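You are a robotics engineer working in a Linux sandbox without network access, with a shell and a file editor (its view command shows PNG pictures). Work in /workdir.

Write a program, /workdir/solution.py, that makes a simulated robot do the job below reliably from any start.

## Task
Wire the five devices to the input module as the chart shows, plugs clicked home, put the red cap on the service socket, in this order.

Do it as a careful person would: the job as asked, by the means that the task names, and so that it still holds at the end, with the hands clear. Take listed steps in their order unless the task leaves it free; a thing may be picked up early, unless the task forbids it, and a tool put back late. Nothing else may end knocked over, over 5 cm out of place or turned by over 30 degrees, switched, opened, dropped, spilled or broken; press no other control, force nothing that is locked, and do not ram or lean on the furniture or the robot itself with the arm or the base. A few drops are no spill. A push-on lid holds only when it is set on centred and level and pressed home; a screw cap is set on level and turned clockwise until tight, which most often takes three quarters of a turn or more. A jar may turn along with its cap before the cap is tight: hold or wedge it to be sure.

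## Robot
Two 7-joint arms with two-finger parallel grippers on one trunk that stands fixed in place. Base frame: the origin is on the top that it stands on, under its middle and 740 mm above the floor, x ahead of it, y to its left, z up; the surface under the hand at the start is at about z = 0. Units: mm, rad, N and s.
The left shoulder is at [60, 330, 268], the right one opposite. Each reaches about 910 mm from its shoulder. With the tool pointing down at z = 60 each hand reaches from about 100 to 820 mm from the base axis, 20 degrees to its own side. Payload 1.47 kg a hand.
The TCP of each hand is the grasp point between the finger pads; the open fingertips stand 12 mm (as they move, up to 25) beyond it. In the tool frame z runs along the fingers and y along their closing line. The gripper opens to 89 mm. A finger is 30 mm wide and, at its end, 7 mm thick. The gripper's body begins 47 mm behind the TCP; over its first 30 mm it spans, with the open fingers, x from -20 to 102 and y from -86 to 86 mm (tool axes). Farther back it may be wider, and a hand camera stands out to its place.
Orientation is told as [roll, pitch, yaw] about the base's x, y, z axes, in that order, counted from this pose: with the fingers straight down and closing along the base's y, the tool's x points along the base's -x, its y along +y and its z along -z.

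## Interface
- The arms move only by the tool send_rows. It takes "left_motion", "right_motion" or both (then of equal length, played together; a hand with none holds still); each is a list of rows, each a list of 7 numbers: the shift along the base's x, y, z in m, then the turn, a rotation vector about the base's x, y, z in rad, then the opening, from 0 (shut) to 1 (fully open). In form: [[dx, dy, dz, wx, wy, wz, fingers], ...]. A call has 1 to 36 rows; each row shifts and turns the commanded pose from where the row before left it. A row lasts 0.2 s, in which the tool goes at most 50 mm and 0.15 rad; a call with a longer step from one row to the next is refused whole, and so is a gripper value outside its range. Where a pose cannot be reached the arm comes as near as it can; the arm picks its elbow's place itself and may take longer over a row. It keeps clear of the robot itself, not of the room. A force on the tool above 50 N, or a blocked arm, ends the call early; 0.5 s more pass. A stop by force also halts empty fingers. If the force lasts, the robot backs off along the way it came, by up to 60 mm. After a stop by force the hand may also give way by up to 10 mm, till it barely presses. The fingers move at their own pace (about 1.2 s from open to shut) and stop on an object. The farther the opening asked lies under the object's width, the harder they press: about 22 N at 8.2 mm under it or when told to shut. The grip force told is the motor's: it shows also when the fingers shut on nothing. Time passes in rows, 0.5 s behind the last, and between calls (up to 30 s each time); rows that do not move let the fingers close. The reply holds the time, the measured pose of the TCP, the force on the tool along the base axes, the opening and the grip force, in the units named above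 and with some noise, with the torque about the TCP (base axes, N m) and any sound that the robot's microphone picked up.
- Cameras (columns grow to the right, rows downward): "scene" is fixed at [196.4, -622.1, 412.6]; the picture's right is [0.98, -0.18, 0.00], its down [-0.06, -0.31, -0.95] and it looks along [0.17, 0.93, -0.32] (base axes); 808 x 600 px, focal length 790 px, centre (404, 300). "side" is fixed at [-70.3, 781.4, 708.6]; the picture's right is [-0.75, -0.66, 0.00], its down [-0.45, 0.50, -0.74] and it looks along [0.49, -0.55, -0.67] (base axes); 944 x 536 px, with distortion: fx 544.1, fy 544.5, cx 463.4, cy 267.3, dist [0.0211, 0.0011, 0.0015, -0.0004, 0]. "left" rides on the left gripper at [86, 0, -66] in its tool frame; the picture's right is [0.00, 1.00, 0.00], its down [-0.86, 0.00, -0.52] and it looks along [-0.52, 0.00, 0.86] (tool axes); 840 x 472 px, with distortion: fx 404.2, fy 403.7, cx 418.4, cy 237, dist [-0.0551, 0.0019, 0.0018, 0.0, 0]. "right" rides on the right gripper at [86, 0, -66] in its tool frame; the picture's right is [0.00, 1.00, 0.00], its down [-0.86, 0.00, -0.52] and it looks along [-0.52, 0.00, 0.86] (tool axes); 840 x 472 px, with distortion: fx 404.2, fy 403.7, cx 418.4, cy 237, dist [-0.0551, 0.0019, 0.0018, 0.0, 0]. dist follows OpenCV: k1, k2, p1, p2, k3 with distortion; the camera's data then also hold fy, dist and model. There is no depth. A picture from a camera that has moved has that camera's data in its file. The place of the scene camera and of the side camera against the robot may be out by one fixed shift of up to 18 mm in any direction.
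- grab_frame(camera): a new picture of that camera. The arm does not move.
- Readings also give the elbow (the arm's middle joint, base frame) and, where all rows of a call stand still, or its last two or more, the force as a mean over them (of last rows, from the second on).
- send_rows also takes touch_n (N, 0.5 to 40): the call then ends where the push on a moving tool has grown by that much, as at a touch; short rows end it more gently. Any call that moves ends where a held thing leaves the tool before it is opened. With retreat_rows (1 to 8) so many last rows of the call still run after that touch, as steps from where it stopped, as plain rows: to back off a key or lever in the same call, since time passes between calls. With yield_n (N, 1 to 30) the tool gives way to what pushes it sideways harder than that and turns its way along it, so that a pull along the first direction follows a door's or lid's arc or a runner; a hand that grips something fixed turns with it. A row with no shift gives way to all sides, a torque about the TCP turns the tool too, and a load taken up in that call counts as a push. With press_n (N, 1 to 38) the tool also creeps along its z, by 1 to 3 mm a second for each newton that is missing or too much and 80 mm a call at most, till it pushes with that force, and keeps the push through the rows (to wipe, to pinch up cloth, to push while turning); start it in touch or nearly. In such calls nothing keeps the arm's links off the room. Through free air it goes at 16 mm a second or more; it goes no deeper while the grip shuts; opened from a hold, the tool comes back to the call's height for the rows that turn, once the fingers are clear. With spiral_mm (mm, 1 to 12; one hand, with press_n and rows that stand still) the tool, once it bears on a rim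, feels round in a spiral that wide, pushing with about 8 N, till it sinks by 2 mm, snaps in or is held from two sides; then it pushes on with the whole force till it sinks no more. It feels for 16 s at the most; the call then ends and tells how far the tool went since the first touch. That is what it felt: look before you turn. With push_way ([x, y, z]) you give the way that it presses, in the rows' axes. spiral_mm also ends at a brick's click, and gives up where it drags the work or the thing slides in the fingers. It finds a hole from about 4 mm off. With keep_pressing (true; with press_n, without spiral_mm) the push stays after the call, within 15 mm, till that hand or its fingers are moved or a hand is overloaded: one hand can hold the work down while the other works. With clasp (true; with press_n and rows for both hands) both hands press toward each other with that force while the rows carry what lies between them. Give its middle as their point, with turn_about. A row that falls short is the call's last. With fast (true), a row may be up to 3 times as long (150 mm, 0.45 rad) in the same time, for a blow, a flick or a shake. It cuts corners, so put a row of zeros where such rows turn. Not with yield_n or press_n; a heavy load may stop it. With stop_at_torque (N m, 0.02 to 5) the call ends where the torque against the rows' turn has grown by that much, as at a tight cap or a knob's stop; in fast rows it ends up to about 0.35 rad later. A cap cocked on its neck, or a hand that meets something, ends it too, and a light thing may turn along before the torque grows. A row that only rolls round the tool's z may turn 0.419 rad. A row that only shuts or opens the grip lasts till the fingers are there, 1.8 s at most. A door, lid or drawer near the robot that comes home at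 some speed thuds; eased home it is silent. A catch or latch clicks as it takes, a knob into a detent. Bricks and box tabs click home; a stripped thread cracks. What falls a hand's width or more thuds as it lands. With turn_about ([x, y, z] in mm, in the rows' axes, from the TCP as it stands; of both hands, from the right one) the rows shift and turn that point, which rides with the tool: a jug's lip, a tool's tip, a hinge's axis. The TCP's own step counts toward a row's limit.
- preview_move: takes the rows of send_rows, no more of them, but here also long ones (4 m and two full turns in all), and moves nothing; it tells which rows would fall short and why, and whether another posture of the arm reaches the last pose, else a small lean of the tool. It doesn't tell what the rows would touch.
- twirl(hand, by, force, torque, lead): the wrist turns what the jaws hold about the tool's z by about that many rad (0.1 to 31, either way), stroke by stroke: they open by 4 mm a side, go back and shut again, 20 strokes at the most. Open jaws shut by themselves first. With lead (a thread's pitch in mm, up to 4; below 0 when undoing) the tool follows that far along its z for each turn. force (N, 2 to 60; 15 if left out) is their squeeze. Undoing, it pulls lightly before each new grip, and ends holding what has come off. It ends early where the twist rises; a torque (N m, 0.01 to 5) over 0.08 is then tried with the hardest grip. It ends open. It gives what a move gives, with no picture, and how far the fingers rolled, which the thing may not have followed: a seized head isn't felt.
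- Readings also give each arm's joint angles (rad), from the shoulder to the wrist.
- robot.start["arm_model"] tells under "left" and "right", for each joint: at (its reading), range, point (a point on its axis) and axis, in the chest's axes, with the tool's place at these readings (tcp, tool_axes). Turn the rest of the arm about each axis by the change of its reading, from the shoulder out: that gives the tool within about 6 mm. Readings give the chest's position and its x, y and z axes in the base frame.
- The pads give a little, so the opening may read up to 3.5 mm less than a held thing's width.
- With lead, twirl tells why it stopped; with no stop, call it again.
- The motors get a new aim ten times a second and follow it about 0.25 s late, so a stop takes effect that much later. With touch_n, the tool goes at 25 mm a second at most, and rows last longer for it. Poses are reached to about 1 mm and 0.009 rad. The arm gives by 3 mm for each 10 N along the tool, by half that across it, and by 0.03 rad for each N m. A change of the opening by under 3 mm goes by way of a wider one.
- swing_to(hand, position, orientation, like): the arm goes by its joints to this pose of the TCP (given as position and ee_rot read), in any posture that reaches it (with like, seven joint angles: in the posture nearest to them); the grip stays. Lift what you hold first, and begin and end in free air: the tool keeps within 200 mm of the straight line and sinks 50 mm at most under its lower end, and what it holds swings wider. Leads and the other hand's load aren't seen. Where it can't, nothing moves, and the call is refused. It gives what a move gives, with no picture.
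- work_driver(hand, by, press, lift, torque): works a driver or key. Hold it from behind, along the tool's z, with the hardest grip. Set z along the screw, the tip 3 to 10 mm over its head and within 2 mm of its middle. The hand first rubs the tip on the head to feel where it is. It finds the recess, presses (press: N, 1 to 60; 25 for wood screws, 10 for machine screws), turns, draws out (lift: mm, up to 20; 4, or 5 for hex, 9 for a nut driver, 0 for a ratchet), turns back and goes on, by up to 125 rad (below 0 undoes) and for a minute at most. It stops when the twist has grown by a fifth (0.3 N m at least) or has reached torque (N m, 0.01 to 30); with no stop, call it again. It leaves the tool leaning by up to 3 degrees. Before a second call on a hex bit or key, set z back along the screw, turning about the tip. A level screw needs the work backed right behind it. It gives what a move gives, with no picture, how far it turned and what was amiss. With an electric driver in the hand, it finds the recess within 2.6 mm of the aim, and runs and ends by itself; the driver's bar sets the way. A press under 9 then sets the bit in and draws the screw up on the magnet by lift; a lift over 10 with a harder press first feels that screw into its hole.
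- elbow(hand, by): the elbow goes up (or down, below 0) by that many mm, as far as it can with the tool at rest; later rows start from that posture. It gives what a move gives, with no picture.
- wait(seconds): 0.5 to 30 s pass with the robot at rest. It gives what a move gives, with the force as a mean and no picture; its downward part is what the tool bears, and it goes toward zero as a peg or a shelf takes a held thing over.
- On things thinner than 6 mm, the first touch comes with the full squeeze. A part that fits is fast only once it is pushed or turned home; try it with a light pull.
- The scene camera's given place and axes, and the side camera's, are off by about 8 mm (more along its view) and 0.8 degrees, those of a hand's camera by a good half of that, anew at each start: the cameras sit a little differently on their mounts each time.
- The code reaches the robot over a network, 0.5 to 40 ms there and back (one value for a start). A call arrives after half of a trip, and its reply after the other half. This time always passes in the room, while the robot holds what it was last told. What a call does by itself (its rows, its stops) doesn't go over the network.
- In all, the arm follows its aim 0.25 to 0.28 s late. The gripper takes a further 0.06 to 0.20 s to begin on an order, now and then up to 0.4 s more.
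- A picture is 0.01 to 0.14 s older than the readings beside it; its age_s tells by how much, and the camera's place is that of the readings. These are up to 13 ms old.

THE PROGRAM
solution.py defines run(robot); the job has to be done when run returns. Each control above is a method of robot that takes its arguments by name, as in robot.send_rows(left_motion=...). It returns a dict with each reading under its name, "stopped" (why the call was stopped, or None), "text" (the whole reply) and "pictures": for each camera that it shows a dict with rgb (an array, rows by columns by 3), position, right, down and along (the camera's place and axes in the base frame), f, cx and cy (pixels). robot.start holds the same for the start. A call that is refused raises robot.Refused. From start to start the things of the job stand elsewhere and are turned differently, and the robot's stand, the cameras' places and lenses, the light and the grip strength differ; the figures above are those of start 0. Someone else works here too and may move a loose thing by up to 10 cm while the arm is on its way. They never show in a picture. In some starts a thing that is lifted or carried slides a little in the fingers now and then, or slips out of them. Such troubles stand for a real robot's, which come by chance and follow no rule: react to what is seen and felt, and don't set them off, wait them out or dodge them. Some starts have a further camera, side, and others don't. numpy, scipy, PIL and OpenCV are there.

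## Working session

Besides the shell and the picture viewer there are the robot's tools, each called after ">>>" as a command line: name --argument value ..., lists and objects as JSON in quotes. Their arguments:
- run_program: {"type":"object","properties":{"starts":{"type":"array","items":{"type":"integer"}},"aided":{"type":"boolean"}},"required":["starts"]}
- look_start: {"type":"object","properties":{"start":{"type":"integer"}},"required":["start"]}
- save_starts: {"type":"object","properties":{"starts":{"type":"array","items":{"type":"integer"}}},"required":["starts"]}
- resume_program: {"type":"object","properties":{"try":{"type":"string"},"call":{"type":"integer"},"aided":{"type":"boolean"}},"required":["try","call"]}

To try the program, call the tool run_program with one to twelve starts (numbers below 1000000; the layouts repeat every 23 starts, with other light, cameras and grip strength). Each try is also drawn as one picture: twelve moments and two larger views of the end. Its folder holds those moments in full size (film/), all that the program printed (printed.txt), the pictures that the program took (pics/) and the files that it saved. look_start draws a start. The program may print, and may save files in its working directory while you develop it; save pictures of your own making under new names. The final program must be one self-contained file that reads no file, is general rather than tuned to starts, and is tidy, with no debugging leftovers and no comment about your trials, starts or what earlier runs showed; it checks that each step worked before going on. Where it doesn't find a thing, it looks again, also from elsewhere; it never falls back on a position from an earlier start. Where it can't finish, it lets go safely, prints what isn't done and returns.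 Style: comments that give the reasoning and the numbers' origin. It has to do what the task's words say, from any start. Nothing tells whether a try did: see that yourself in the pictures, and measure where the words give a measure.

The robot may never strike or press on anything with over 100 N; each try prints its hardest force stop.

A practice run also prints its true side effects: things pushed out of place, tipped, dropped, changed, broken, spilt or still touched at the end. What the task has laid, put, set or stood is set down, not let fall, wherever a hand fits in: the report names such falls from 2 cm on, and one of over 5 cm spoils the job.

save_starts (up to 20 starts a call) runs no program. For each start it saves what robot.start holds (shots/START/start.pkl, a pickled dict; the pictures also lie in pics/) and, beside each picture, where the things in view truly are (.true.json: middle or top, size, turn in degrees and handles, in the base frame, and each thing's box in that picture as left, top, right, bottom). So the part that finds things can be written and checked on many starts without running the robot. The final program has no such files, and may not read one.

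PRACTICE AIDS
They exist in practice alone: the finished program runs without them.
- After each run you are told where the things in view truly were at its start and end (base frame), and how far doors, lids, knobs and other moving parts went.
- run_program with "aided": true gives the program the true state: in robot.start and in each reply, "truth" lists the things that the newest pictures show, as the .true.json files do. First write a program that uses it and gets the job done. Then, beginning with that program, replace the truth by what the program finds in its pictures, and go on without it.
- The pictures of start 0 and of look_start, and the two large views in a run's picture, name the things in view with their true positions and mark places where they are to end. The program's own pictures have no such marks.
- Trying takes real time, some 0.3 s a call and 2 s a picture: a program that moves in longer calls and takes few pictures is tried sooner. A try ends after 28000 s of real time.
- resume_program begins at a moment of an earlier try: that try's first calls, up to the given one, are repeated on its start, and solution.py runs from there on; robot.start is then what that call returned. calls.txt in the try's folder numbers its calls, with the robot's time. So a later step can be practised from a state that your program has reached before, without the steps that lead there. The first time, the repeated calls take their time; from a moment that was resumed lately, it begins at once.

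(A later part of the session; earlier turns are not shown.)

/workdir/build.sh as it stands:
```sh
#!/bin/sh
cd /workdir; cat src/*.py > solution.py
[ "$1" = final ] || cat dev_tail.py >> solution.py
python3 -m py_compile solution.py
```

```bash
cd /workdir && cat src/60_grasp.py
```

```text
# ---------------------------------------------------------------- grasps and the room they need

OPEN_GAP = 25.0  # 5 mm of play on either side of a plug
HOVER = 52.0  # lifted by this, the fingertips are above all cables
NEAR_COVER = 70.0  # a lead that crosses farther behind a plug leaves it slack enough to pass over

# Boxes are pairs of their lowest and highest corner. These are the housings and their feet.
HOUSING_BOXES = np.array([((-ahead, y - half - aside, -50), (HOUSING_DEPTH, y + half + aside, height))
                          for y, half, top in HOUSINGS for ahead, aside, height in ((0, 0, top), FOOT_MARGIN)], float)
# In the tool's frame, as the side camera shows them: the gripper's body, its motor and its camera.
BODY_BOXES = np.array([((-25, -50, -130), (25, 50, -47)), ((-56, -25, -130), (-25, 25, -78)),
                       ((25, -35, -105), (102, 35, -64))], float)


def finger_boxes(gap):
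    """The tips, the pads and two pairs of links in the tool's frame, each pair with what lies between."""
    tip = fingertip_reach(gap)
    return np.array([((-15, -gap / 2 - thick, tip - far), (15, gap / 2 + thick, tip - near))
                     for thick, near, far in ((7, 0, 12), (11, 12, 33), (24, 36, 55), (41, 60, 80))])


def box_points(xs, ys, zs, spacing):
    """Points that fill a box, its corners among them."""
    return box_corners(*(np.linspace(a, b, int(abs(b - a) / spacing) + 2) for a, b in (xs, ys, zs)))


@functools.cache
def gripper_points(gap):
    return np.concatenate([box_points(*box.T, 9) for box in finger_boxes(gap)]
                          + [box_points(*box.T, 20) for box in BODY_BOXES])


def distances(points, boxes):
    """From each point to the nearest box; below zero inside one."""
    beyond = np.maximum(boxes[:, 0] - points[:, None], points[:, None] - boxes[:, 1])
    return (np.linalg.norm(np.maximum(beyond, 0), axis=2) + np.minimum(beyond.max(2), 0)).min(1)


def housing_room(pose, gap, lifts=(0, 25, HOVER)):
    """The least distance from the gripper, also when lifted by so much, to the housings."""
    points = np.concatenate([pose.tcp + lift * UP + gripper_points(gap) @ pose.axes.T for lift in lifts])
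    return distances(points[points[:, 0] > -25], HOUSING_BOXES).min(initial=20)


def beads(plugs):
    """Middles and radii of balls that together fill these plugs."""
    places = np.arange(TAIL - 4, NOSE, 4)
    radii = np.interp(places, (TAIL - 4, TAIL, NECK, SHOULDER + 2, NUT_FRONT - 4, NUT_FRONT + 2),
                      (CABLE_R, TAIL_R, NECK_R, BODY_R, NUT_R, NOSE_R))
    return np.reshape([plug.at(places[:, None]) for plug in plugs], (-1, 3)), np.tile(radii, len(plugs))


def plug_room(pose, gap, plugs, lifts=(0, 10, 20, 30, 40)):
    """The least distance from the gripper, also when lifted by so much, to these plugs."""
    middles, radii = beads(plugs)
    boxes = np.concatenate([finger_boxes(gap), BODY_BOXES])
    return min((distances((middles - pose.tcp - lift * UP) @ pose.axes, boxes) - radii).min(initial=20)
               for lift in lifts)


def tip_height(pose):
    return (pose.tcp + box_corners(*finger_boxes(2 * NUT_R)[0].T) @ pose.axes.T)[:, 2].min()


def holding(grip, place, roll=0):
    """The pose that brings a plug, held at grip in the tool's frame, to this place."""
    across = unit(np.cross(grip.axis, UP))
    in_tool = np.array([grip.axis, across, np.cross(grip.axis, across)])
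    axes = turn(UP, place.heading) @ turn(LEFT, -place.pitch) @ turn(AHEAD, roll) @ in_tool
    return Pose(place.centre - axes @ grip.centre, axes)


def plugging_pose(grip, socket, wired):
    """(pose, roll, room) with the plug home. The hand rolls round the plug to pass a tall device."""
    others = [seated(other) for other in wired - {socket}]
    options = []
    for roll in (0, -15, -30, -38, 15, 30):
        pose = holding(grip, seated(socket), roll)
        options.append((pose, roll, min(housing_room(pose, OPEN_GAP, (0, 25)), plug_room(pose, OPEN_GAP, others))))
        if options[-1][2] > 4:
            break
    return max(options, key=lambda option: option[2] - 0.02 * abs(option[1]))


@dataclass
class Grasp:
    pose: Pose
    gap: float
    cost: float
    grip: Plug = None  # the plug in the tool's frame
    pluggable: bool = False  # else the plug can only be laid down better
    pull: np.ndarray = None  # the shift that draws the plug clear


# Where along a plug the pads may take it, and the cost. The best is the front of the body, with
# the pads 8 mm short of the nut's front, so that they do not meet the housing.
GRASP_PLACES = {-6: 0, -10: 0.4, -3: 0.4, -14: 1.2, 8: 0.5, 18: 2}


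def over_thing(point, tilt, heading, depth, floor=0):
    """The pose with the fingertips so far beyond this point, or as near to that as they stay above the floor."""
    pose = aim(*point, tilt, heading)
    pose = pose.moved((depth - fingertip_reach(2 * NUT_R)) * pose.axes[:, 2])
    return pose.moved(min(tip_height(pose) - floor, 0) / -pose.axes[2, 2] * pose.axes[:, 2])


def shoulder_tilts(point):
    """Tilted with its wrist ahead, the hand reaches what lies too near its own shoulder."""
    return [-12, -25] if point[0] < -130 else []


def crowding(pose, gap, wired, loose):
    """The cost of fingers that meet a wired plug or a loose one."""
    return (14 * ramp(plug_room(pose, gap, [seated(socket) for socket in wired]), 4, -3)
            + 10 * ramp(plug_room(pose, gap, loose), 3, -3))


def plug_grasps(plug, lead, wired, loose, views):
    """Ways to take this plug from among the other things. The views, if any, show the cables."""
    # A plug is drawn back before it is lifted if its nose is in a socket or under something.
    caught = plug.centre[2] > 25 or plug.at(NOSE)[0] > -8 or plug.hooked
    grasps, pull = [], caught * (2 * UP - 28 * plug.axis * (1, 1, 0))
    for flip, s, gap in itertools.product((0, 180), GRASP_PLACES, (OPEN_GAP, 20.0)):
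        heading, pitch = (plug.heading + flip + 180) % 360 - 180, plug.pitch * (-1 if flip else 1)
        if abs(heading) > 115:
            continue
        # A tilt of 10 degrees to the plug keeps the gripper's back off the devices when plugging.
        for tilt in [pitch + 10, pitch + 3, pitch + 17, 24] + [10] * int(abs(pitch) > 10) + shoulder_tilts(plug.centre):
            pose = over_thing(plug.at(s), tilt, heading, 7.5)
            if not -26 < tilt < 33 or housing_room(pose, gap) < 1.5:
                continue
            cost = (GRASP_PLACES[s] + 0.1 * abs(tilt - pitch - 10) + 0.7 * (gap < OPEN_GAP) + 2 * bool(flip)
                    + crowding(pose, gap, wired, loose) + cable_cost(pose, gap, views, lead, wired))
            grasps.append(Grasp(pose, gap, cost, pose.to_tool(plug), s < 0 < tilt - pitch < 25 and not flip, pull))
    return grasps


def cable_grasps(plug, lead, wired, loose, views):
    """Ways to draw a plug out backward, by its cable, from under or among other leads."""
    gap, others, grasps = 16.0, set(CHART) - {lead}, []
    cover = max((run for run in plug.covers.values() if run < NEAR_COVER), default=TAIL)
    length = max(cover + NOSE - TAIL + 8, 55)
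    anchors = [seated(socket).at(TAIL - 25) for socket in CHART[lead] if socket in wired]
    for k in range(3, 22, 2):
        point, way = plug.cable[k], plug.cable[k + 2] - plug.cable[k - 2]
        heading = np.degrees(np.arctan2(way[1], way[0]))
        if point[2] > 24 or showing(views, lead, plug.cable[None, k - 2:k + 3]).mean() < 0.6:
            continue
        for tilt in [0, 12] + shoulder_tilts(point - length * AHEAD):
            pose = over_thing(point, tilt, (heading + 90) % 180 - 90, 40)
            if housing_room(pose, gap) < 3 or (tilt < 0 and point[0] > -110):
                continue
            # The pads close on all that is between them, and they have to be behind the cover.
            cost = (0.1 * k + 0.06 * abs(tilt) + 6 * (k * TRACE_STEP < cover + 22) + crowding(pose, gap, wired, loose)
                    + cable_cost(pose, gap, views, lead, wired, between=25))
            for veer in (0, -30, 30, -60, 60):
                pull = length * pointing(heading + veer, 0)
                swept = point + np.linspace(0.3, 1, 12)[:, None, None] * pull + np.arange(6.0, 42, 3)[:, None] * UP
                ploughing = clutter(views, others, swept).max() + crowding(pose.moved(pull), gap, wired, loose) / 4
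                slack = [CABLE_LENGTH - k * TRACE_STEP - np.linalg.norm(point + pull - anchor) for anchor in anchors]
                if pull[0] < 0 and min(slack, default=np.inf) > 60:
                    grasps.append(Grasp(pose, gap, cost + abs(veer) / 40 + 2 * ploughing, pull=pull))
    return grasps


def cable_cost(pose, gap, views, lead, wired, between=1.5):
    """About 3 for each other lead that the fingers would come down on, and so much for one between them."""
    if not views:
        return 0
    others = set(CHART) - {lead}
    # A cable that is bent down near its socket pries the plug loose, so it counts over again.
    tender = others & {LEAD_OF[socket] for socket in wired if np.linalg.norm(seated(socket).at(TAIL) - pose.tcp) < 110}
    tip, half, cost = fingertip_reach(gap), gap / 2, 0
    for weight, across in ((3, (half, half + 10)), (3, (-half - 10, -half)), (between, (-half, half))):
        sole = pose.tcp + box_points((-16, 16), across, (tip, tip), 2)[::2] @ pose.axes.T
        columns = sole[:, None] + np.arange(1.0, 48, 3)[:, None] * UP
        for leads in filter(None, (others, tender)):
            # A cable along the whole finger covers 32 x 4.4 mm, which is 35 of these columns.
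            cost += weight * min(clutter(views, leads, columns).max(1).sum() / 35, 1.5)
    return cost


def is_hooked(plug, lead, views):
    """Whether another cable passes over the plug's front, so that lifting it would hook that cable."""
    front = plug.at(np.arange(2.0, NOSE + 16, 2)[:, None])
    columns = front[:, None] + np.arange(3.0, 42, 3)[:, None] * UP
    aside = 11 * unit(np.cross(plug.axis, UP))  # clear of the plug's own nose, which is black
    return all(clutter(views, set(CHART) - {lead}, columns + side * aside).max() > 0.6 for side in (-1, 1))


def laid_at(grip, place):
    """The place, with the plug's nose raised if else the hand would lean toward the devices."""
    pitch = max(np.degrees(np.arcsin(-grip.axis[2])), 0)
    return Plug(place.centre - SHOULDER * np.sin(np.radians(pitch)) * UP, pointing(place.heading, pitch))


def carrying_way(grip, start, place, roll=0):
    """Poses that take a held plug over the wired cables, which are up to 48 mm high, to a place."""
    lane = lambda x, y, heading: Plug(np.array([min(x, LANE_X), y, 57.0]), pointing(heading, place.pitch))
    here = start.from_tool(grip)
    way = [start.moved((57 - here.centre[2]) * UP)]
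    if here.centre[0] > LANE_X - 20:
        way.append(holding(grip, lane(LANE_X, here.centre[1], (here.heading + place.heading) / 2)))
    return way + [holding(grip, lane(*place.centre[:2], place.heading), roll), holding(grip, place, roll)]


# ---------------------------------------------------------------- ways to move the cap

CAP_GAP = 2 * CAP_R + 12
# A tilted hand reaches past a housing or near its own shoulder, and turns a fallen cap. Beyond
# 32 degrees its camera would come down on the table.
CAP_TILTS = (0, 12, -12, 25, -25, 32, -35, -45)
# Where the cap can wait: beyond the last device, so that no wired cable hangs over it.
CAP_SPOTS = box_corners((-20, -50, -80, -110), SOCKET_Y["PORTE"] - np.array([75, 90, 110]), (CAP_HEIGHT / 2,))


def meets_sign(pose):
    """Whether the wrist, which is about 90 mm thick, would touch the sign."""
    x, y, z = pose.tcp - WRIST_BEHIND * pose.axes[:, 2]
    return y < SIGN_FOOT[1] + 45 and x - SIGN_SLOPE * z > SIGN_FOOT[0] - 55


def cap_grasp(cap, tilt, heading=0):
    """The pads across the cap. Their tips stay 5 mm high: above cables here, above the module in the end.

    A tilted pad comes low at one corner only, so that side takes the cap; for one on its side, lower still.
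    """
    low_side = np.sign(tilt) * aim(0, 0, 0, tilt, heading).axes[:, 0]
    return over_thing(cap.centre - 5 * low_side, tilt, heading, 20, 1.5 if tilt and on_its_side(cap) else 5)


def cap_grasps(cap):
    if on_its_side(cap):
        options = [(tilt, cap.heading + flip) for tilt in CAP_TILTS for flip in (-180, 0, 180)]
    else:
        options = [(tilt, heading) for tilt in CAP_TILTS if abs(tilt) < 30 for heading in range(-90, 91, 15)]
    return [cap_grasp(cap, tilt, heading) for tilt, heading in options if abs(heading) < 115]


def holding_cap(grip, centre):
    """The pose that brings the cap, held at grip in the tool's frame, upright to this place."""
    axes = Rotation.align_vectors([UP], [TOOL_DOWN @ grip.axis])[0].as_matrix() @ TOOL_DOWN
    return Pose(centre - axes @ grip.centre, axes)


def resting_cap(grip, spot, axes):
    """The pose with these axes in which the held cap just touches the table at this spot."""
    rise = np.clip((axes @ grip.axis)[2], -1, 1)
    height = CAP_R * np.sqrt(1 - rise ** 2) + CAP_HEIGHT / 2 * abs(rise)
    return Pose(np.array([*spot[:2], height]) - axes @ grip.centre, axes)


def best_rest(grip, rests):
    """The best of these (cost, spot, tool axes) for the held cap. Leaning by up to 35 degrees, it comes to stand."""
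    options = []
    for cost, spot, axes in rests:
        axis = axes @ grip.axis
        lean = np.degrees(np.arccos(np.clip(axis[2], -1, 1)))
        cost += np.interp(lean, (0, 20, 35, 45, 90, 125, 140), (0, 1, 4, 16, 13, 16, 40))
        # A cap on its side is best left where the hand has room to lean over its closed end.
        options.append((cost + 0.03 * (lean > 40) * (spot[0] - CAP_SPOTS[:, 0].mean()) * axis[0], spot, axes))
    return min(options, key=lambda option: option[0])


def cap_way(start, end):
    """Poses that take the cap along the lane, just above the cables, to 25 mm over its place."""
    low = 85.0
    first, last = (max(low, pose.tcp[2] + 25) for pose in (start, end))
    lane = lambda pose, z: aim(LANE_X, pose.tcp[1], z)
    return [start.at_height(first), lane(start, first), lane(start, low), lane(end, low), lane(end, last),
            end.at_height(last), end.moved(25 * UP)]
```

View /workdir/start0/pics/000_scene.png

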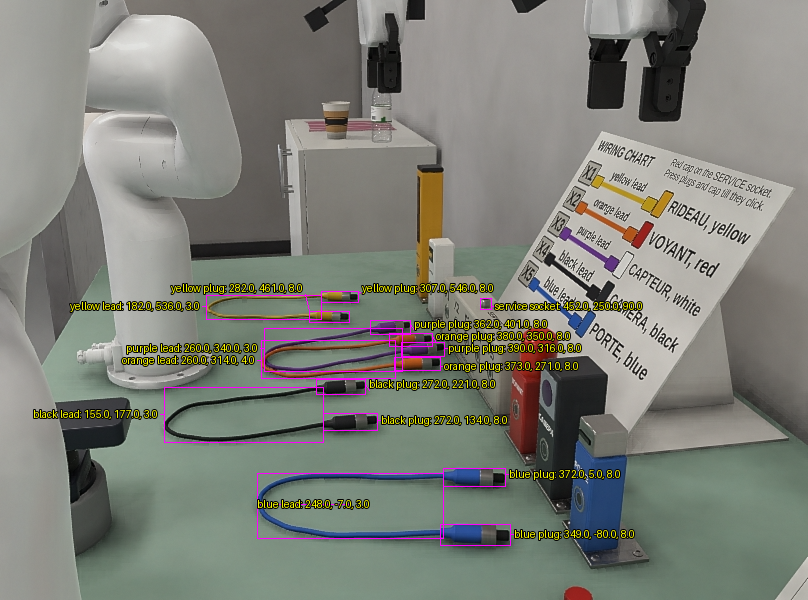

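View /workdir/start0/pics/000_side.png

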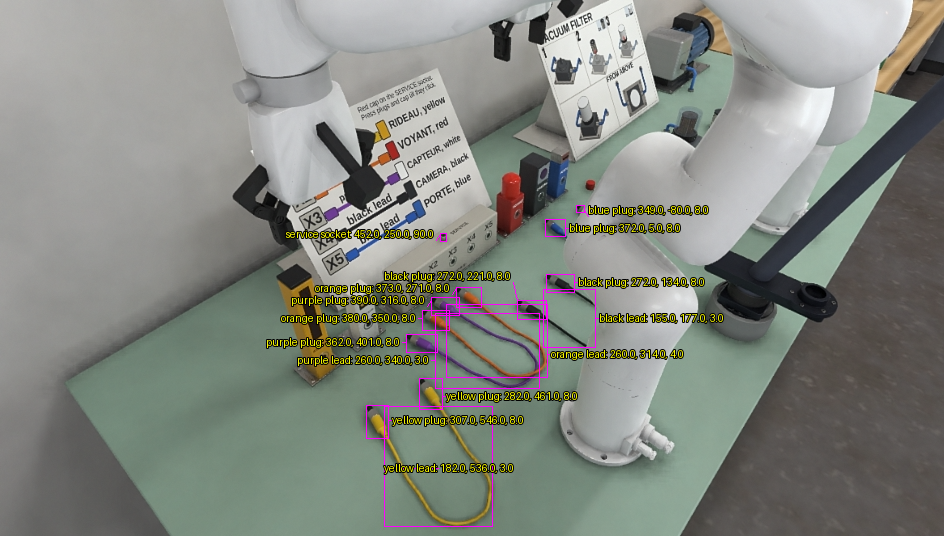

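```bash
cd /workdir && ls; ls runs | tail -15; ls shots | head -50; du -sh runs shots; df -h . | tail -1
```

```text
__pycache__
aided.py
ba0.py
build.sh
cal006.pkl
chk.py
col.py
det.sh
dev_tail.py
e1.py
e2.py
e_cap.py
e_cap2.py
ed.py
exp1.py
exp2.py
exp3.py
exp4.py
exp5.py
exp6.py
exp7.py
exp8.py
exp9.py
held.pkl
kin.py
lib0.py
m2.py
mont.py
pics
pp.py
runs
seat.pkl
shots
show.py
solution.py
src
src_011
src_017
src_018
src_024
start0
t_app.py
t_b.py
t_c2.py
t_c3.py
t_cal.py
t_cap.py
t_capall.py
t_clear.py
t_cov.py
t_dry.py
t_h.py
t_h2.py
t_held.py
t_held0.py
t_map.py
t_mem.py
t_nq.py
t_plan.py
t_plug.py
t_plug2.py
t_prof.py
t_rec.py
t_seat.py
t_seat2.py
t_st.py
t_trace.py
t_wr.py
v
026_start2
026_start5
027_start39
027_start43
027_start45
028_start52
028_start53
028_start54
028_start55
028_start56
028_start61
028_start62
028_start64
028_start67
028_start76
0
1
10
11
12
13
14
15
16
17
18
19
2
20
21
22
3
4
5
6
7
8
9
6.6G	runs
168M	shots
/dev/vda        252G  8.2G   73G  11% /
```

```bash
cd /workdir && cp -r src src_028 && ./build.sh final && python3 chk.py; wc -l solution.py; grep -n "truth\|pickle\|open(" solution.py; tail -8 solution.py
```

```text
undefined set()
unused set()
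attr? set()
long [] 1930
1929 solution.py
        undone += ["the cap on the service socket"] * (not self.capped)
        print("Not done: " + ", ".join(undone) + "." if undone else "All ten plugs are home and the cap is on.")


def run(robot):
    job = Job(robot)
    job.do()
    job.finish()
```

>>> run_program --starts '[100,101,102,103,104,105,106,107,108,109,110]' --aided false

```text
start 100: the program ran to its end; ended at 796 s after 444 calls; force stops 0; side effects: none; picture: runs/029_start100/film.png
truly, at the start (base frame, mm): yellow lead middle [240.0, 460.0, 3.0]; yellow plug middle [316.0, 559.0, 8.0], turned -58.0 degrees; yellow plug middle [362.0, 484.0, 8.0], turned -58.0 degrees; orange lead middle [237.0, 220.0, 3.0]; orange plug middle [349.0, 263.0, 8.0], turned -90.0 degrees; orange plug middle [359.0, 177.0, 8.0], turned -95.0 degrees; purple lead middle [258.0, 334.0, 3.0]; purple plug middle [369.0, 392.0, 8.0], turned -83.0 degrees; purple plug middle [379.0, 304.0, 8.0], turned -83.0 degrees; black lead middle [222.0, 196.0, 4.0]; black plug middle [361.0, 216.0, 8.0], turned -100.0 degrees; black plug middle [310.0, 129.0, 8.0], turned -93.0 degrees; blue lead middle [139.0, 21.0, 3.0]; blue plug middle [263.0, 6.0, 8.0], turned -117.0 degrees; blue plug middle [223.0, -72.0, 8.0], turned -117.0 degrees; service socket middle [452.0, 250.0, 90.0], turned -90.0 degrees
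truly, at the end (base frame, mm): yellow lead middle [306.0, 445.0, 25.0]; yellow plug middle [412.0, 540.0, 46.0], turned -89.0 degrees; yellow plug middle [412.0, 350.0, 46.0], turned -90.0 degrees; orange lead middle [313.0, 180.0, 28.0]; orange plug middle [412.0, 300.0, 45.0], turned -91.0 degrees; orange plug middle [412.0, 60.0, 46.0], turned -90.0 degrees; purple lead middle [338.0, 352.0, 31.0]; purple plug middle [412.0, 450.0, 46.0], turned -90.0 degrees; purple plug middle [413.0, 250.0, 45.0], turned -91.0 degrees; black lead middle [310.0, 90.0, 24.0]; black plug middle [412.0, 200.0, 45.0], turned -90.0 degrees; black plug middle [412.0, -20.0, 46.0], turned -90.0 degrees; blue lead middle [316.0, 23.0, 25.0]; blue plug middle [412.0, 150.0, 45.0], turned -89.0 degrees; blue plug middle [412.0, -100.0, 46.0], turned -90.0 degrees; service socket middle [452.0, 250.0, 90.0], turned -90.0 degrees
Setback: the fingers missed the orange cable.
Setback: stopped in row 8 (left hand): the held thing left the tool; the commanded pose is now the measured one.
Setback: the plug does not go into X2.
The plug in X3 is not quite home.
All ten plugs are home and the cap is on.

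start 101: the program ran to its end; ended at 573 s after 338 calls; force stops 0; side effects: none; picture: runs/029_start101/film.png
truly, at the start (base frame, mm): yellow lead middle [255.0, 398.0, 3.0]; yellow plug middle [376.0, 431.0, 8.0], turned -95.0 degrees; yellow plug middle [367.0, 343.0, 8.0], turned -95.0 degrees; orange lead middle [265.0, 79.0, 3.0]; orange plug middle [381.0, 125.0, 8.0], turned -89.0 degrees; orange plug middle [382.0, 37.0, 8.0], turned -89.0 degrees; purple lead middle [219.0, 241.0, 3.0]; purple plug middle [339.0, 275.0, 8.0], turned -95.0 degrees; purple plug middle [332.0, 187.0, 8.0], turned -95.0 degrees; black lead middle [183.0, -41.0, 3.0]; black plug middle [304.0, -10.0, 8.0], turned -96.0 degrees; black plug middle [294.0, -97.0, 8.0], turned -96.0 degrees; blue lead middle [262.0, -255.0, 3.0]; blue plug middle [379.0, -208.0, 8.0], turned -91.0 degrees; blue plug middle [377.0, -298.0, 8.0], turned -84.0 degrees; service socket middle [452.0, 100.0, 90.0], turned -90.0 degrees
truly, at the end (base frame, mm): yellow lead middle [305.0, 294.0, 23.0]; yellow plug middle [413.0, 390.0, 45.0], turned -90.0 degrees; yellow plug middle [413.0, 200.0, 45.0], turned -90.0 degrees; orange lead middle [313.0, 30.0, 23.0]; orange plug middle [412.0, 150.0, 45.0], turned -90.0 degrees; orange plug middle [412.0, -90.0, 46.0], turned -90.0 degrees; purple lead middle [307.0, 200.0, 23.0]; purple plug middle [413.0, 300.0, 45.0], turned -90.0 degrees; purple plug middle [412.0, 100.0, 46.0], turned -90.0 degrees; black lead middle [310.0, -62.0, 21.0]; black plug middle [412.0, 50.0, 44.0], turned -90.0 degrees; black plug middle [412.0, -170.0, 46.0], turned -90.0 degrees; blue lead middle [314.0, -126.0, 29.0]; blue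 plug middle [412.0, 0.0, 45.0], turned -90.0 degrees; blue plug middle [412.0, -250.0, 45.0], turned -90.0 degrees; service socket middle [452.0, 100.0, 90.0], turned -90.0 degrees
All ten plugs are home and the cap is on.

start 102: the program ran to its end; ended at 648 s after 366 calls; force stops 0; side effects: none; picture: runs/029_start102/film.png
truly, at the start (base frame, mm): yellow lead middle [149.0, 148.0, 3.0]; yellow plug middle [260.0, 205.0, 8.0], turned -84.0 degrees; yellow plug middle [270.0, 117.0, 8.0], turned -84.0 degrees; orange lead middle [212.0, -56.0, 3.0]; orange plug middle [313.0, 17.0, 8.0], turned -75.0 degrees; orange plug middle [337.0, -67.0, 8.0], turned -76.0 degrees; purple lead middle [259.0, 162.0, 7.0]; purple plug middle [380.0, 188.0, 8.0], turned -101.0 degrees; purple plug middle [363.0, 101.0, 8.0], turned -101.0 degrees; black lead middle [229.0, -88.0, 4.0]; black plug middle [362.0, -125.0, 8.0], turned -119.0 degrees; black plug middle [284.0, -188.0, 8.0], turned -125.0 degrees; blue lead middle [260.0, -301.0, 3.0]; blue plug middle [375.0, -253.0, 8.0], turned -88.0 degrees; blue plug middle [379.0, -340.0, 8.0], turned -88.0 degrees; service socket middle [452.0, 0.0, 90.0], turned -90.0 degrees
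truly, at the end (base frame, mm): yellow lead middle [305.0, 194.0, 23.0]; yellow plug middle [413.0, 290.0, 45.0], turned -90.0 degrees; yellow plug middle [412.0, 100.0, 45.0], turned -91.0 degrees; orange lead middle [314.0, -70.0, 24.0]; orange plug middle [412.0, 50.0, 46.0], turned -89.0 degrees; orange plug middle [412.0, -190.0, 46.0], turned -90.0 degrees; purple lead middle [306.0, 98.0, 27.0]; purple plug middle [413.0, 200.0, 45.0], turned -90.0 degrees; purple plug middle [412.0, 0.0, 46.0], turned -90.0 degrees; black lead middle [310.0, -159.0, 24.0]; black plug middle [412.0, -50.0, 45.0], turned -90.0 degrees; black plug middle [412.0, -270.0, 46.0], turned -90.0 degrees; blue lead middle [315.0, -225.0, 28.0]; blue plug middle [412.0, -100.0, 46.0], turned -90.0 degrees; blue plug middle [412.0, -350.0, 46.0], turned -91.0 degrees; service socket middle [452.0, 0.0, 90.0], turned -90.0 degrees
All ten plugs are home and the cap is on.

start 103: the program ran to its end; ended at 536 s after 313 calls; force stops 0; side effects: none; picture: runs/029_start103/film.png
truly, at the start (base frame, mm): yellow lead middle [250.0, 512.0, 4.0]; yellow plug middle [357.0, 578.0, 8.0], turned -74.0 degrees; yellow plug middle [370.0, 506.0, 8.0], turned -77.0 degrees; orange lead middle [213.0, 223.0, 5.0]; orange plug middle [327.0, 274.0, 8.0], turned -85.0 degrees; orange plug middle [333.0, 188.0, 8.0], turned -88.0 degrees; purple lead middle [263.0, 448.0, 4.0]; purple plug middle [382.0, 441.0, 8.0], turned -116.0 degrees; purple plug middle [359.0, 360.0, 8.0], turned -114.0 degrees; black lead middle [245.0, 139.0, 3.0]; black plug middle [369.0, 128.0, 8.0], turned -116.0 degrees; black plug middle [331.0, 49.0, 8.0], turned -116.0 degrees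; blue lead middle [207.0, -91.0, 3.0]; blue plug middle [302.0, -10.0, 8.0], turned -70.0 degrees; blue plug middle [332.0, -93.0, 8.0], turned -70.0 degrees; service socket middle [452.0, 250.0, 90.0], turned -90.0 degrees
truly, at the end (base frame, mm): yellow lead middle [305.0, 445.0, 24.0]; yellow plug middle [413.0, 540.0, 46.0], turned -90.0 degrees; yellow plug middle [412.0, 350.0, 46.0], turned -90.0 degrees; orange lead middle [313.0, 180.0, 26.0]; orange plug middle [412.0, 300.0, 45.0], turned -90.0 degrees; orange plug middle [412.0, 60.0, 46.0], turned -90.0 degrees; purple lead middle [306.0, 351.0, 27.0]; purple plug middle [412.0, 450.0, 46.0], turned -90.0 degrees; purple plug middle [412.0, 250.0, 46.0], turned -91.0 degrees; black lead middle [310.0, 91.0, 24.0]; black plug middle [413.0, 200.0, 45.0], turned -90.0 degrees; black plug middle [412.0, -20.0, 46.0], turned -90.0 degrees; blue lead middle [315.0, 25.0, 30.0]; blue plug middle [412.0, 150.0, 46.0], turned -90.0 degrees; blue plug middle [412.0, -100.0, 45.0], turned -90.0 degrees; service socket middle [452.0, 250.0, 90.0], turned -90.0 degrees
All ten plugs are home and the cap is on.

start 104: the program ran to its end; ended at 126 s after 133 calls; force stops 0; side effects: none; picture: runs/029_start104/film.png
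truly, at the start (base frame, mm): yellow lead middle [165.0, 124.0, 5.0]; yellow plug middle [274.0, 184.0, 8.0], turned -82.0 degrees; yellow plug middle [287.0, 97.0, 8.0], turned -82.0 degrees; orange lead middle [237.0, -70.0, 3.0]; orange plug middle [334.0, 8.0, 8.0], turned -72.0 degrees; orange plug middle [361.0, -76.0, 8.0], turned -72.0 degrees; purple lead middle [256.0, 85.0, 3.0]; purple plug middle [369.0, 138.0, 8.0], turned -86.0 degrees; purple plug middle [376.0, 50.0, 8.0], turned -85.0 degrees; black lead middle [255.0, -197.0, 3.0]; black plug middle [355.0, -123.0, 8.0], turned -74.0 degrees; black plug middle [379.0, -207.0, 8.0], turned -74.0 degrees; blue lead middle [248.0, -320.0, 3.0]; blue plug middle [361.0, -267.0, 8.0], turned -86.0 degrees; blue plug middle [368.0, -355.0, 8.0], turned -86.0 degrees; service socket middle [452.0, 0.0, 90.0], turned -90.0 degrees
truly, at the end (base frame, mm): yellow lead middle [165.0, 124.0, 5.0]; yellow plug middle [274.0, 184.0, 8.0], turned -82.0 degrees; yellow plug middle [287.0, 97.0, 8.0], turned -82.0 degrees; orange lead middle [237.0, -70.0, 3.0]; orange plug middle [334.0, 8.0, 8.0], turned -72.0 degrees; orange plug middle [361.0, -76.0, 8.0], turned -72.0 degrees; purple lead middle [256.0, 85.0, 3.0]; purple plug middle [369.0, 138.0, 8.0], turned -86.0 degrees; purple plug middle [376.0, 50.0, 8.0], turned -85.0 degrees; black lead middle [255.0, -197.0, 3.0]; black plug middle [355.0, -123.0, 8.0], turned -74.0 degrees; black plug middle [379.0, -207.0, 8.0], turned -74.0 degrees; blue lead middle [248.0, -320.0, 3.0]; blue plug middle [361.0, -267.0, 8.0], turned -86.0 degrees; blue plug middle [368.0, -355.0, 8.0], turned -86.0 degrees; service socket middle [452.0, 0.0, 90.0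], turned -90.0 degrees
Setback: the table is not in the picture.
Setback: the table is not in the picture.
Setback: the table is not in the picture.
Not done: the yellow plug in RIDEAU, the purple plug in CAPTEUR, the yellow plug in X1, the orange plug in X2, the purple plug in X3, the black plug in X4, the blue plug in X5, the orange plug in VOYANT, the black plug in CAMERA, the blue plug in PORTE, the cap on the service socket.

start 105: the program ran to its end; ended at 513 s after 296 calls; force stops 0; side effects: none; picture: runs/029_start105/film.png
truly, at the start (base frame, mm): yellow lead middle [238.0, 367.0, 3.0]; yellow plug middle [347.0, 429.0, 8.0], turned -81.0 degrees; yellow plug middle [360.0, 342.0, 8.0], turned -81.0 degrees; orange lead middle [207.0, 110.0, 3.0]; orange plug middle [321.0, 161.0, 8.0], turned -87.0 degrees; orange plug middle [326.0, 73.0, 8.0], turned -87.0 degrees; purple lead middle [226.0, 227.0, 3.0]; purple plug middle [334.0, 290.0, 8.0], turned -81.0 degrees; purple plug middle [348.0, 203.0, 8.0], turned -81.0 degrees; black lead middle [204.0, 65.0, 4.0]; black plug middle [318.0, 115.0, 8.0], turned -87.0 degrees; black plug middle [323.0, 28.0, 8.0], turned -86.0 degrees; blue lead middle [215.0, -83.0, 3.0]; blue plug middle [334.0, -45.0, 8.0], turned -93.0 degrees; blue plug middle [330.0, -133.0, 8.0], turned -93.0 degrees; service socket middle [452.0, 150.0, 90.0], turned -90.0 degrees
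truly, at the end (base frame, mm): yellow lead middle [306.0, 344.0, 24.0]; yellow plug middle [412.0, 440.0, 46.0], turned -90.0 degrees; yellow plug middle [412.0, 250.0, 45.0], turned -90.0 degrees; orange lead middle [314.0, 80.0, 24.0]; orange plug middle [412.0, 200.0, 46.0], turned -91.0 degrees; orange plug middle [412.0, -40.0, 45.0], turned -90.0 degrees; purple lead middle [307.0, 250.0, 24.0]; purple plug middle [412.0, 350.0, 46.0], turned -90.0 degrees; purple plug middle [412.0, 150.0, 45.0], turned -91.0 degrees; black lead middle [309.0, -10.0, 26.0]; black plug middle [412.0, 100.0, 46.0], turned -90.0 degrees; black plug middle [412.0, -120.0, 46.0], turned -90.0 degrees; blue lead middle [317.0, -76.0, 25.0]; blue plug middle [412.0, 50.0, 46.0], turned -89.0 degrees; blue plug middle [412.0, -200.0, 46.0], turned -90.0 degrees; service socket middle [452.0, 150.0, 90.0], turned -90.0 degrees
All ten plugs are home and the cap is on.

start 106: the program ran to its end; ended at 1633 s after 1104 calls; force stops 0; side effects: none; picture: runs/029_start106/film.png
truly, at the start (base frame, mm): yellow lead middle [208.0, 507.0, 3.0]; yellow plug middle [332.0, 489.0, 8.0], turned -119.0 degrees; yellow plug middle [289.0, 412.0, 8.0], turned -119.0 degrees; orange lead middle [216.0, 191.0, 3.0]; orange plug middle [340.0, 208.0, 8.0], turned -103.0 degrees; orange plug middle [320.0, 122.0, 8.0], turned -103.0 degrees; purple lead middle [246.0, 349.0, 3.0]; purple plug middle [369.0, 373.0, 8.0], turned -100.0 degrees; purple plug middle [353.0, 286.0, 8.0], turned -100.0 degrees; black lead middle [193.0, 59.0, 3.0]; black plug middle [318.0, 71.0, 8.0], turned -105.0 degrees; black plug middle [295.0, -14.0, 8.0], turned -105.0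 degrees; blue lead middle [212.0, -50.0, 3.0]; blue plug middle [335.0, -75.0, 8.0], turned -122.0 degrees; blue plug middle [288.0, -150.0, 8.0], turned -122.0 degrees; service socket middle [452.0, 200.0, 90.0], turned -90.0 degrees
truly, at the end (base frame, mm): yellow lead middle [305.0, 394.0, 24.0]; yellow plug middle [412.0, 491.0, 46.0], turned -90.0 degrees; yellow plug middle [412.0, 300.0, 45.0], turned -90.0 degrees; orange lead middle [312.0, 131.0, 27.0]; orange plug middle [412.0, 250.0, 45.0], turned -90.0 degrees; orange plug middle [412.0, 10.0, 45.0], turned -90.0 degrees; purple lead middle [306.0, 299.0, 27.0]; purple plug middle [412.0, 400.0, 46.0], turned -90.0 degrees; purple plug middle [412.0, 200.0, 46.0], turned -90.0 degrees; black lead middle [310.0, 41.0, 23.0]; black plug middle [412.0, 150.0, 46.0], turned -90.0 degrees; black plug middle [412.0, -70.0, 45.0], turned -90.0 degrees; blue lead middle [315.0, -25.0, 28.0]; blue plug middle [412.0, 100.0, 45.0], turned -90.0 degrees; blue plug middle [412.0, -150.0, 46.0], turned -89.0 degrees; service socket middle [452.0, 200.0, 90.0], turned -90.0 degrees
Setback: the right arm fell short.
Setback: the cap is nowhere to be seen.
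Setback: the cap is nowhere to be seen.
Setback: the cap is nowhere to be seen.
Setback: the cap is nowhere to be seen.
Setback: the cap is nowhere to be seen.
Setback: the cap is nowhere to be seen.
Setback: the cap is nowhere to be seen.
Setback: the cap is nowhere to be seen.
Setback: the cap is nowhere to be seen.
Setback: the cap is nowhere to be seen.
Setback: the cap is nowhere to be seen.
Setback: the cap is nowhere to be seen.
Setback: the cap is nowhere to be seen.
Setback: the cap is nowhere to be seen.
Setback: the cap is nowhere to be seen.
Setback: the cap is nowhere to be seen.
Setback: the cap is nowhere to be seen.
Setback: the cap is nowhere to be seen.
Setback: the cap is nowhere to be seen.
Not done: the cap on the service socket.

start 107: the program ran to its end; ended at 552 s after 322 calls; force stops 1, the hardest at 50 N; side effects: none; picture: runs/029_start107/film.png
truly, at the start (base frame, mm): yellow lead middle [160.0, 196.0, 5.0]; yellow plug middle [239.0, 293.0, 8.0], turned -60.0 degrees; yellow plug middle [283.0, 216.0, 8.0], turned -61.0 degrees; orange lead middle [254.0, 76.0, 3.0]; orange plug middle [375.0, 107.0, 8.0], turned -96.0 degrees; orange plug middle [365.0, 20.0, 8.0], turned -96.0 degrees; purple lead middle [252.0, 203.0, 3.0]; purple plug middle [360.0, 266.0, 8.0], turned -80.0 degrees; purple plug middle [375.0, 179.0, 8.0], turned -81.0 degrees; black lead middle [217.0, -32.0, 3.0]; black plug middle [342.0, -23.0, 8.0], turned -106.0 degrees; black plug middle [317.0, -107.0, 8.0], turned -106.0 degrees; blue lead middle [170.0, -175.0, 3.0]; blue plug middle [294.0, -169.0, 8.0], turned -108.0 degrees; blue plug middle [268.0, -252.0, 8.0], turned -108.0 degrees; service socket middle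 [452.0, 100.0, 90.0], turned -90.0 degrees
truly, at the end (base frame, mm): yellow lead middle [305.0, 294.0, 24.0]; yellow plug middle [413.0, 390.0, 45.0], turned -90.0 degrees; yellow plug middle [412.0, 200.0, 45.0], turned -90.0 degrees; orange lead middle [312.0, 31.0, 27.0]; orange plug middle [412.0, 150.0, 46.0], turned -90.0 degrees; orange plug middle [412.0, -90.0, 46.0], turned -91.0 degrees; purple lead middle [306.0, 198.0, 25.0]; purple plug middle [413.0, 300.0, 45.0], turned -90.0 degrees; purple plug middle [412.0, 100.0, 45.0], turned -90.0 degrees; black lead middle [310.0, -59.0, 24.0]; black plug middle [412.0, 50.0, 46.0], turned -90.0 degrees; black plug middle [412.0, -170.0, 45.0], turned -89.0 degrees; blue lead middle [314.0, -126.0, 31.0]; blue plug middle [412.0, 0.0, 46.0], turned -90.0 degrees; blue plug middle [412.0, -250.0, 46.0], turned -90.0 degrees; service socket middle [452.0, 100.0, 90.0], turned -90.0 degrees
All ten plugs are home and the cap is on.

start 108: the program ran to its end; ended at 535 s after 315 calls; force stops 0; side effects: none; picture: runs/029_start108/film.png
truly, at the start (base frame, mm): yellow lead middle [246.0, 240.0, 3.0]; yellow plug middle [360.0, 291.0, 8.0], turned -87.0 degrees; yellow plug middle [366.0, 203.0, 8.0], turned -87.0 degrees; orange lead middle [254.0, 62.0, 3.0]; orange plug middle [366.0, 117.0, 8.0], turned -85.0 degrees; orange plug middle [375.0, 30.0, 8.0], turned -85.0 degrees; purple lead middle [198.0, 185.0, 5.0]; purple plug middle [312.0, 239.0, 8.0], turned -81.0 degrees; purple plug middle [317.0, 154.0, 8.0], turned -86.0 degrees; black lead middle [235.0, -109.0, 3.0]; black plug middle [327.0, -24.0, 8.0], turned -68.0 degrees; black plug middle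 [360.0, -105.0, 8.0], turned -68.0 degrees; blue lead middle [192.0, -175.0, 5.0]; blue plug middle [316.0, -171.0, 8.0], turned -107.0 degrees; blue plug middle [288.0, -255.0, 8.0], turned -110.0 degrees; service socket middle [452.0, 100.0, 90.0], turned -90.0 degrees
truly, at the end (base frame, mm): yellow lead middle [306.0, 296.0, 24.0]; yellow plug middle [412.0, 390.0, 46.0], turned -90.0 degrees; yellow plug middle [412.0, 200.0, 46.0], turned -90.0 degrees; orange lead middle [313.0, 31.0, 26.0]; orange plug middle [412.0, 150.0, 46.0], turned -90.0 degrees; orange plug middle [412.0, -90.0, 46.0], turned -90.0 degrees; purple lead middle [306.0, 202.0, 28.0]; purple plug middle [412.0, 301.0, 46.0], turned -92.0 degrees; purple plug middle [412.0, 100.0, 46.0], turned -91.0 degrees; black lead middle [310.0, -60.0, 24.0]; black plug middle [412.0, 50.0, 46.0], turned -90.0 degrees; black plug middle [412.0, -170.0, 46.0], turned -90.0 degrees; blue lead middle [315.0, -126.0, 30.0]; blue plug middle [412.0, 0.0, 46.0], turned -90.0 degrees; blue plug middle [412.0, -250.0, 45.0], turned -90.0 degrees; service socket middle [452.0, 100.0, 90.0], turned -90.0 degrees
Setback: stopped in row 8 (left hand): the held thing left the tool; the commanded pose is now the measured one.
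All ten plugs are home and the cap is on.

start 109: the program ran to its end; ended at 546 s after 316 calls; force stops 1, the hardest at 50 N; side effects: none; picture: runs/029_start109/film.png
truly, at the start (base frame, mm): yellow lead middle [253.0, 369.0, 3.0]; yellow plug middle [338.0, 442.0, 8.0], turned -78.0 degrees; yellow plug middle [389.0, 365.0, 8.0], turned -77.0 degrees; orange lead middle [255.0, 220.0, 3.0]; orange plug middle [373.0, 259.0, 8.0], turned -92.0 degrees; orange plug middle [371.0, 171.0, 8.0], turned -93.0 degrees; purple lead middle [255.0, 356.0, 4.0]; purple plug middle [382.0, 399.0, 8.0], turned -87.0 degrees; purple plug middle [361.0, 309.0, 8.0], turned -86.0 degrees; black lead middle [239.0, 190.0, 6.0]; black plug middle [359.0, 225.0, 8.0], turned -92.0 degrees; black plug middle [354.0, 145.0, 8.0], turned -95.0 degrees; blue lead middle [244.0, 109.0, 3.0]; blue plug middle [364.0, 72.0, 8.0], turned -128.0 degrees; blue plug middle [310.0, 3.0, 8.0], turned -128.0 degrees; service socket middle [452.0, 250.0, 90.0], turned -90.0 degrees
truly, at the end (base frame, mm): yellow lead middle [306.0, 444.0, 23.0]; yellow plug middle [413.0, 540.0, 45.0], turned -90.0 degrees; yellow plug middle [413.0, 350.0, 45.0], turned -90.0 degrees; orange lead middle [314.0, 181.0, 22.0]; orange plug middle [413.0, 300.0, 45.0], turned -90.0 degrees; orange plug middle [412.0, 60.0, 45.0], turned -90.0 degrees; purple lead middle [306.0, 351.0, 26.0]; purple plug middle [413.0, 450.0, 46.0], turned -90.0 degrees; purple plug middle [412.0, 250.0, 45.0], turned -90.0 degrees; black lead middle [310.0, 91.0, 23.0]; black plug middle [412.0, 200.0, 45.0], turned -91.0 degrees; black plug middle [412.0, -20.0, 45.0], turned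 -90.0 degrees; blue lead middle [316.0, 23.0, 22.0]; blue plug middle [412.0, 150.0, 44.0], turned -90.0 degrees; blue plug middle [412.0, -100.0, 45.0], turned -90.0 degrees; service socket middle [452.0, 250.0, 90.0], turned -90.0 degrees
All ten plugs are home and the cap is on.

start 110: the program ran to its end; ended at 550 s after 321 calls; force stops 0; side effects: none; picture: runs/029_start110/film.png
truly, at the start (base frame, mm): yellow lead middle [166.0, 164.0, 3.0]; yellow plug middle [241.0, 264.0, 8.0], turned -58.0 degrees; yellow plug middle [288.0, 189.0, 8.0], turned -58.0 degrees; orange lead middle [212.0, -48.0, 3.0]; orange plug middle [319.0, 17.0, 8.0], turned -79.0 degrees; orange plug middle [335.0, -70.0, 8.0], turned -79.0 degrees; purple lead middle [182.0, 6.0, 4.0]; purple plug middle [296.0, 58.0, 8.0], turned -87.0 degrees; purple plug middle [301.0, -29.0, 8.0], turned -86.0 degrees; black lead middle [211.0, -148.0, 3.0]; black plug middle [331.0, -114.0, 8.0], turned -95.0 degrees; black plug middle [323.0, -202.0, 8.0], turned -95.0 degrees; blue lead middle [261.0, -312.0, 3.0]; blue plug middle [373.0, -257.0, 8.0], turned -84.0 degrees; blue plug middle [382.0, -344.0, 8.0], turned -84.0 degrees; service socket middle [452.0, 0.0, 90.0], turned -90.0 degrees
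truly, at the end (base frame, mm): yellow lead middle [305.0, 194.0, 25.0]; yellow plug middle [413.0, 290.0, 45.0], turned -90.0 degrees; yellow plug middle [412.0, 100.0, 46.0], turned -91.0 degrees; orange lead middle [313.0, -70.0, 26.0]; orange plug middle [412.0, 50.0, 46.0], turned -89.0 degrees; orange plug middle [412.0, -190.0, 45.0], turned -90.0 degrees; purple lead middle [307.0, 99.0, 25.0]; purple plug middle [412.0, 200.0, 46.0], turned -90.0 degrees; purple plug middle [412.0, 0.0, 46.0], turned -90.0 degrees; black lead middle [310.0, -160.0, 24.0]; black plug middle [412.0, -50.0, 45.0], turned -90.0 degrees; black plug middle [412.0, -270.0, 46.0], turned -90.0 degrees; blue lead middle [315.0, -226.0, 29.0]; blue plug middle [412.0, -100.0, 46.0], turned -89.0 degrees; blue plug middle [412.0, -350.0, 45.0], turned -90.0 degrees; service socket middle [452.0, 0.0, 90.0], turned -90.0 degrees
All ten plugs are home and the cap is on.
```

```bash
cd /workdir && ls runs/029_start104 runs/029_start104/pics | head -60; ls runs/029_start106/pics | wc -l; head -60 runs/029_start106/calls.txt | cut -c1-160
```

```text
runs/029_start104:
calls.txt
film
film.png
pics
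printed.txt
solution.py

runs/029_start104/pics:
000_left.json
000_left.png
000_right.json
000_right.png
000_scene.json
000_scene.png
000_side.json
000_side.png
006_left.json
006_left.png
010_left.json
010_left.png
013_left.json
013_left.png
017_left.json
017_left.png
020_left.json
020_left.png
022_left.json
022_left.png
025_left.json
025_left.png
027_left.json
027_left.png
031_right.json
031_right.png
034_right.json
034_right.png
038_right.json
038_right.png
041_right.json
041_right.png
044_right.json
044_right.png
047_right.json
047_right.png
049_right.json
049_right.png
051_right.json
051_right.png
056_left.json
056_left.png
060_left.json
060_left.png
063_left.json
063_left.png
067_left.json
067_left.png
070_left.json
070_left.png
072_left.json
826
1 1.6 s send_rows
2 4.8 s send_rows
3 11.1 s swing_to
4 13.6 s send_rows
5 13.6 s grab_frame
6 14.6 s preview_move
7 16.3 s send_rows
8 16.3 s grab_frame
9 16.5 s preview_move
10 18.2 s send_rows
11 18.2 s grab_frame
12 18.4 s preview_move
13 20.4 s send_rows
14 20.4 s grab_frame
15 22.0 s send_rows
16 22.0 s grab_frame
17 23.6 s send_rows
18 23.6 s grab_frame
19 25.1 s send_rows
20 25.1 s grab_frame
21 26.4 s send_rows
22 28.3 s swing_to
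23 31.2 s send_rows
24 31.2 s grab_frame
25 32.3 s preview_move
26 34.0 s send_rows
27 34.0 s grab_frame
28 34.2 s preview_move
29 36.5 s send_rows
30 36.5 s grab_frame
31 36.7 s preview_move
32 38.5 s send_rows
33 38.5 s grab_frame
34 38.6 s preview_move
35 40.5 s send_rows
36 40.5 s grab_frame
37 42.2 s send_rows
38 42.2 s grab_frame
39 43.7 s send_rows
40 43.7 s grab_frame
41 45.9 s send_rows
42 45.9 s grab_frame
43 64.7 s send_rows
44 66.6 s swing_to
45 66.6 s preview_move
46 69.9 s send_rows
47 69.9 s grab_frame
48 71.3 s send_rows
49 71.3 s grab_frame
50 78.8 s preview_move
51 80.6 s send_rows
52 80.6 s grab_frame
53 83.0 s send_rows
54 85.7 s send_rows
55 86.8 s send_rows
56 89.5 s send_rows
57 89.5 s grab_frame
58 91.8 s send_rows
59 95.3 s send_rows
60 96.5 s send_rows
```

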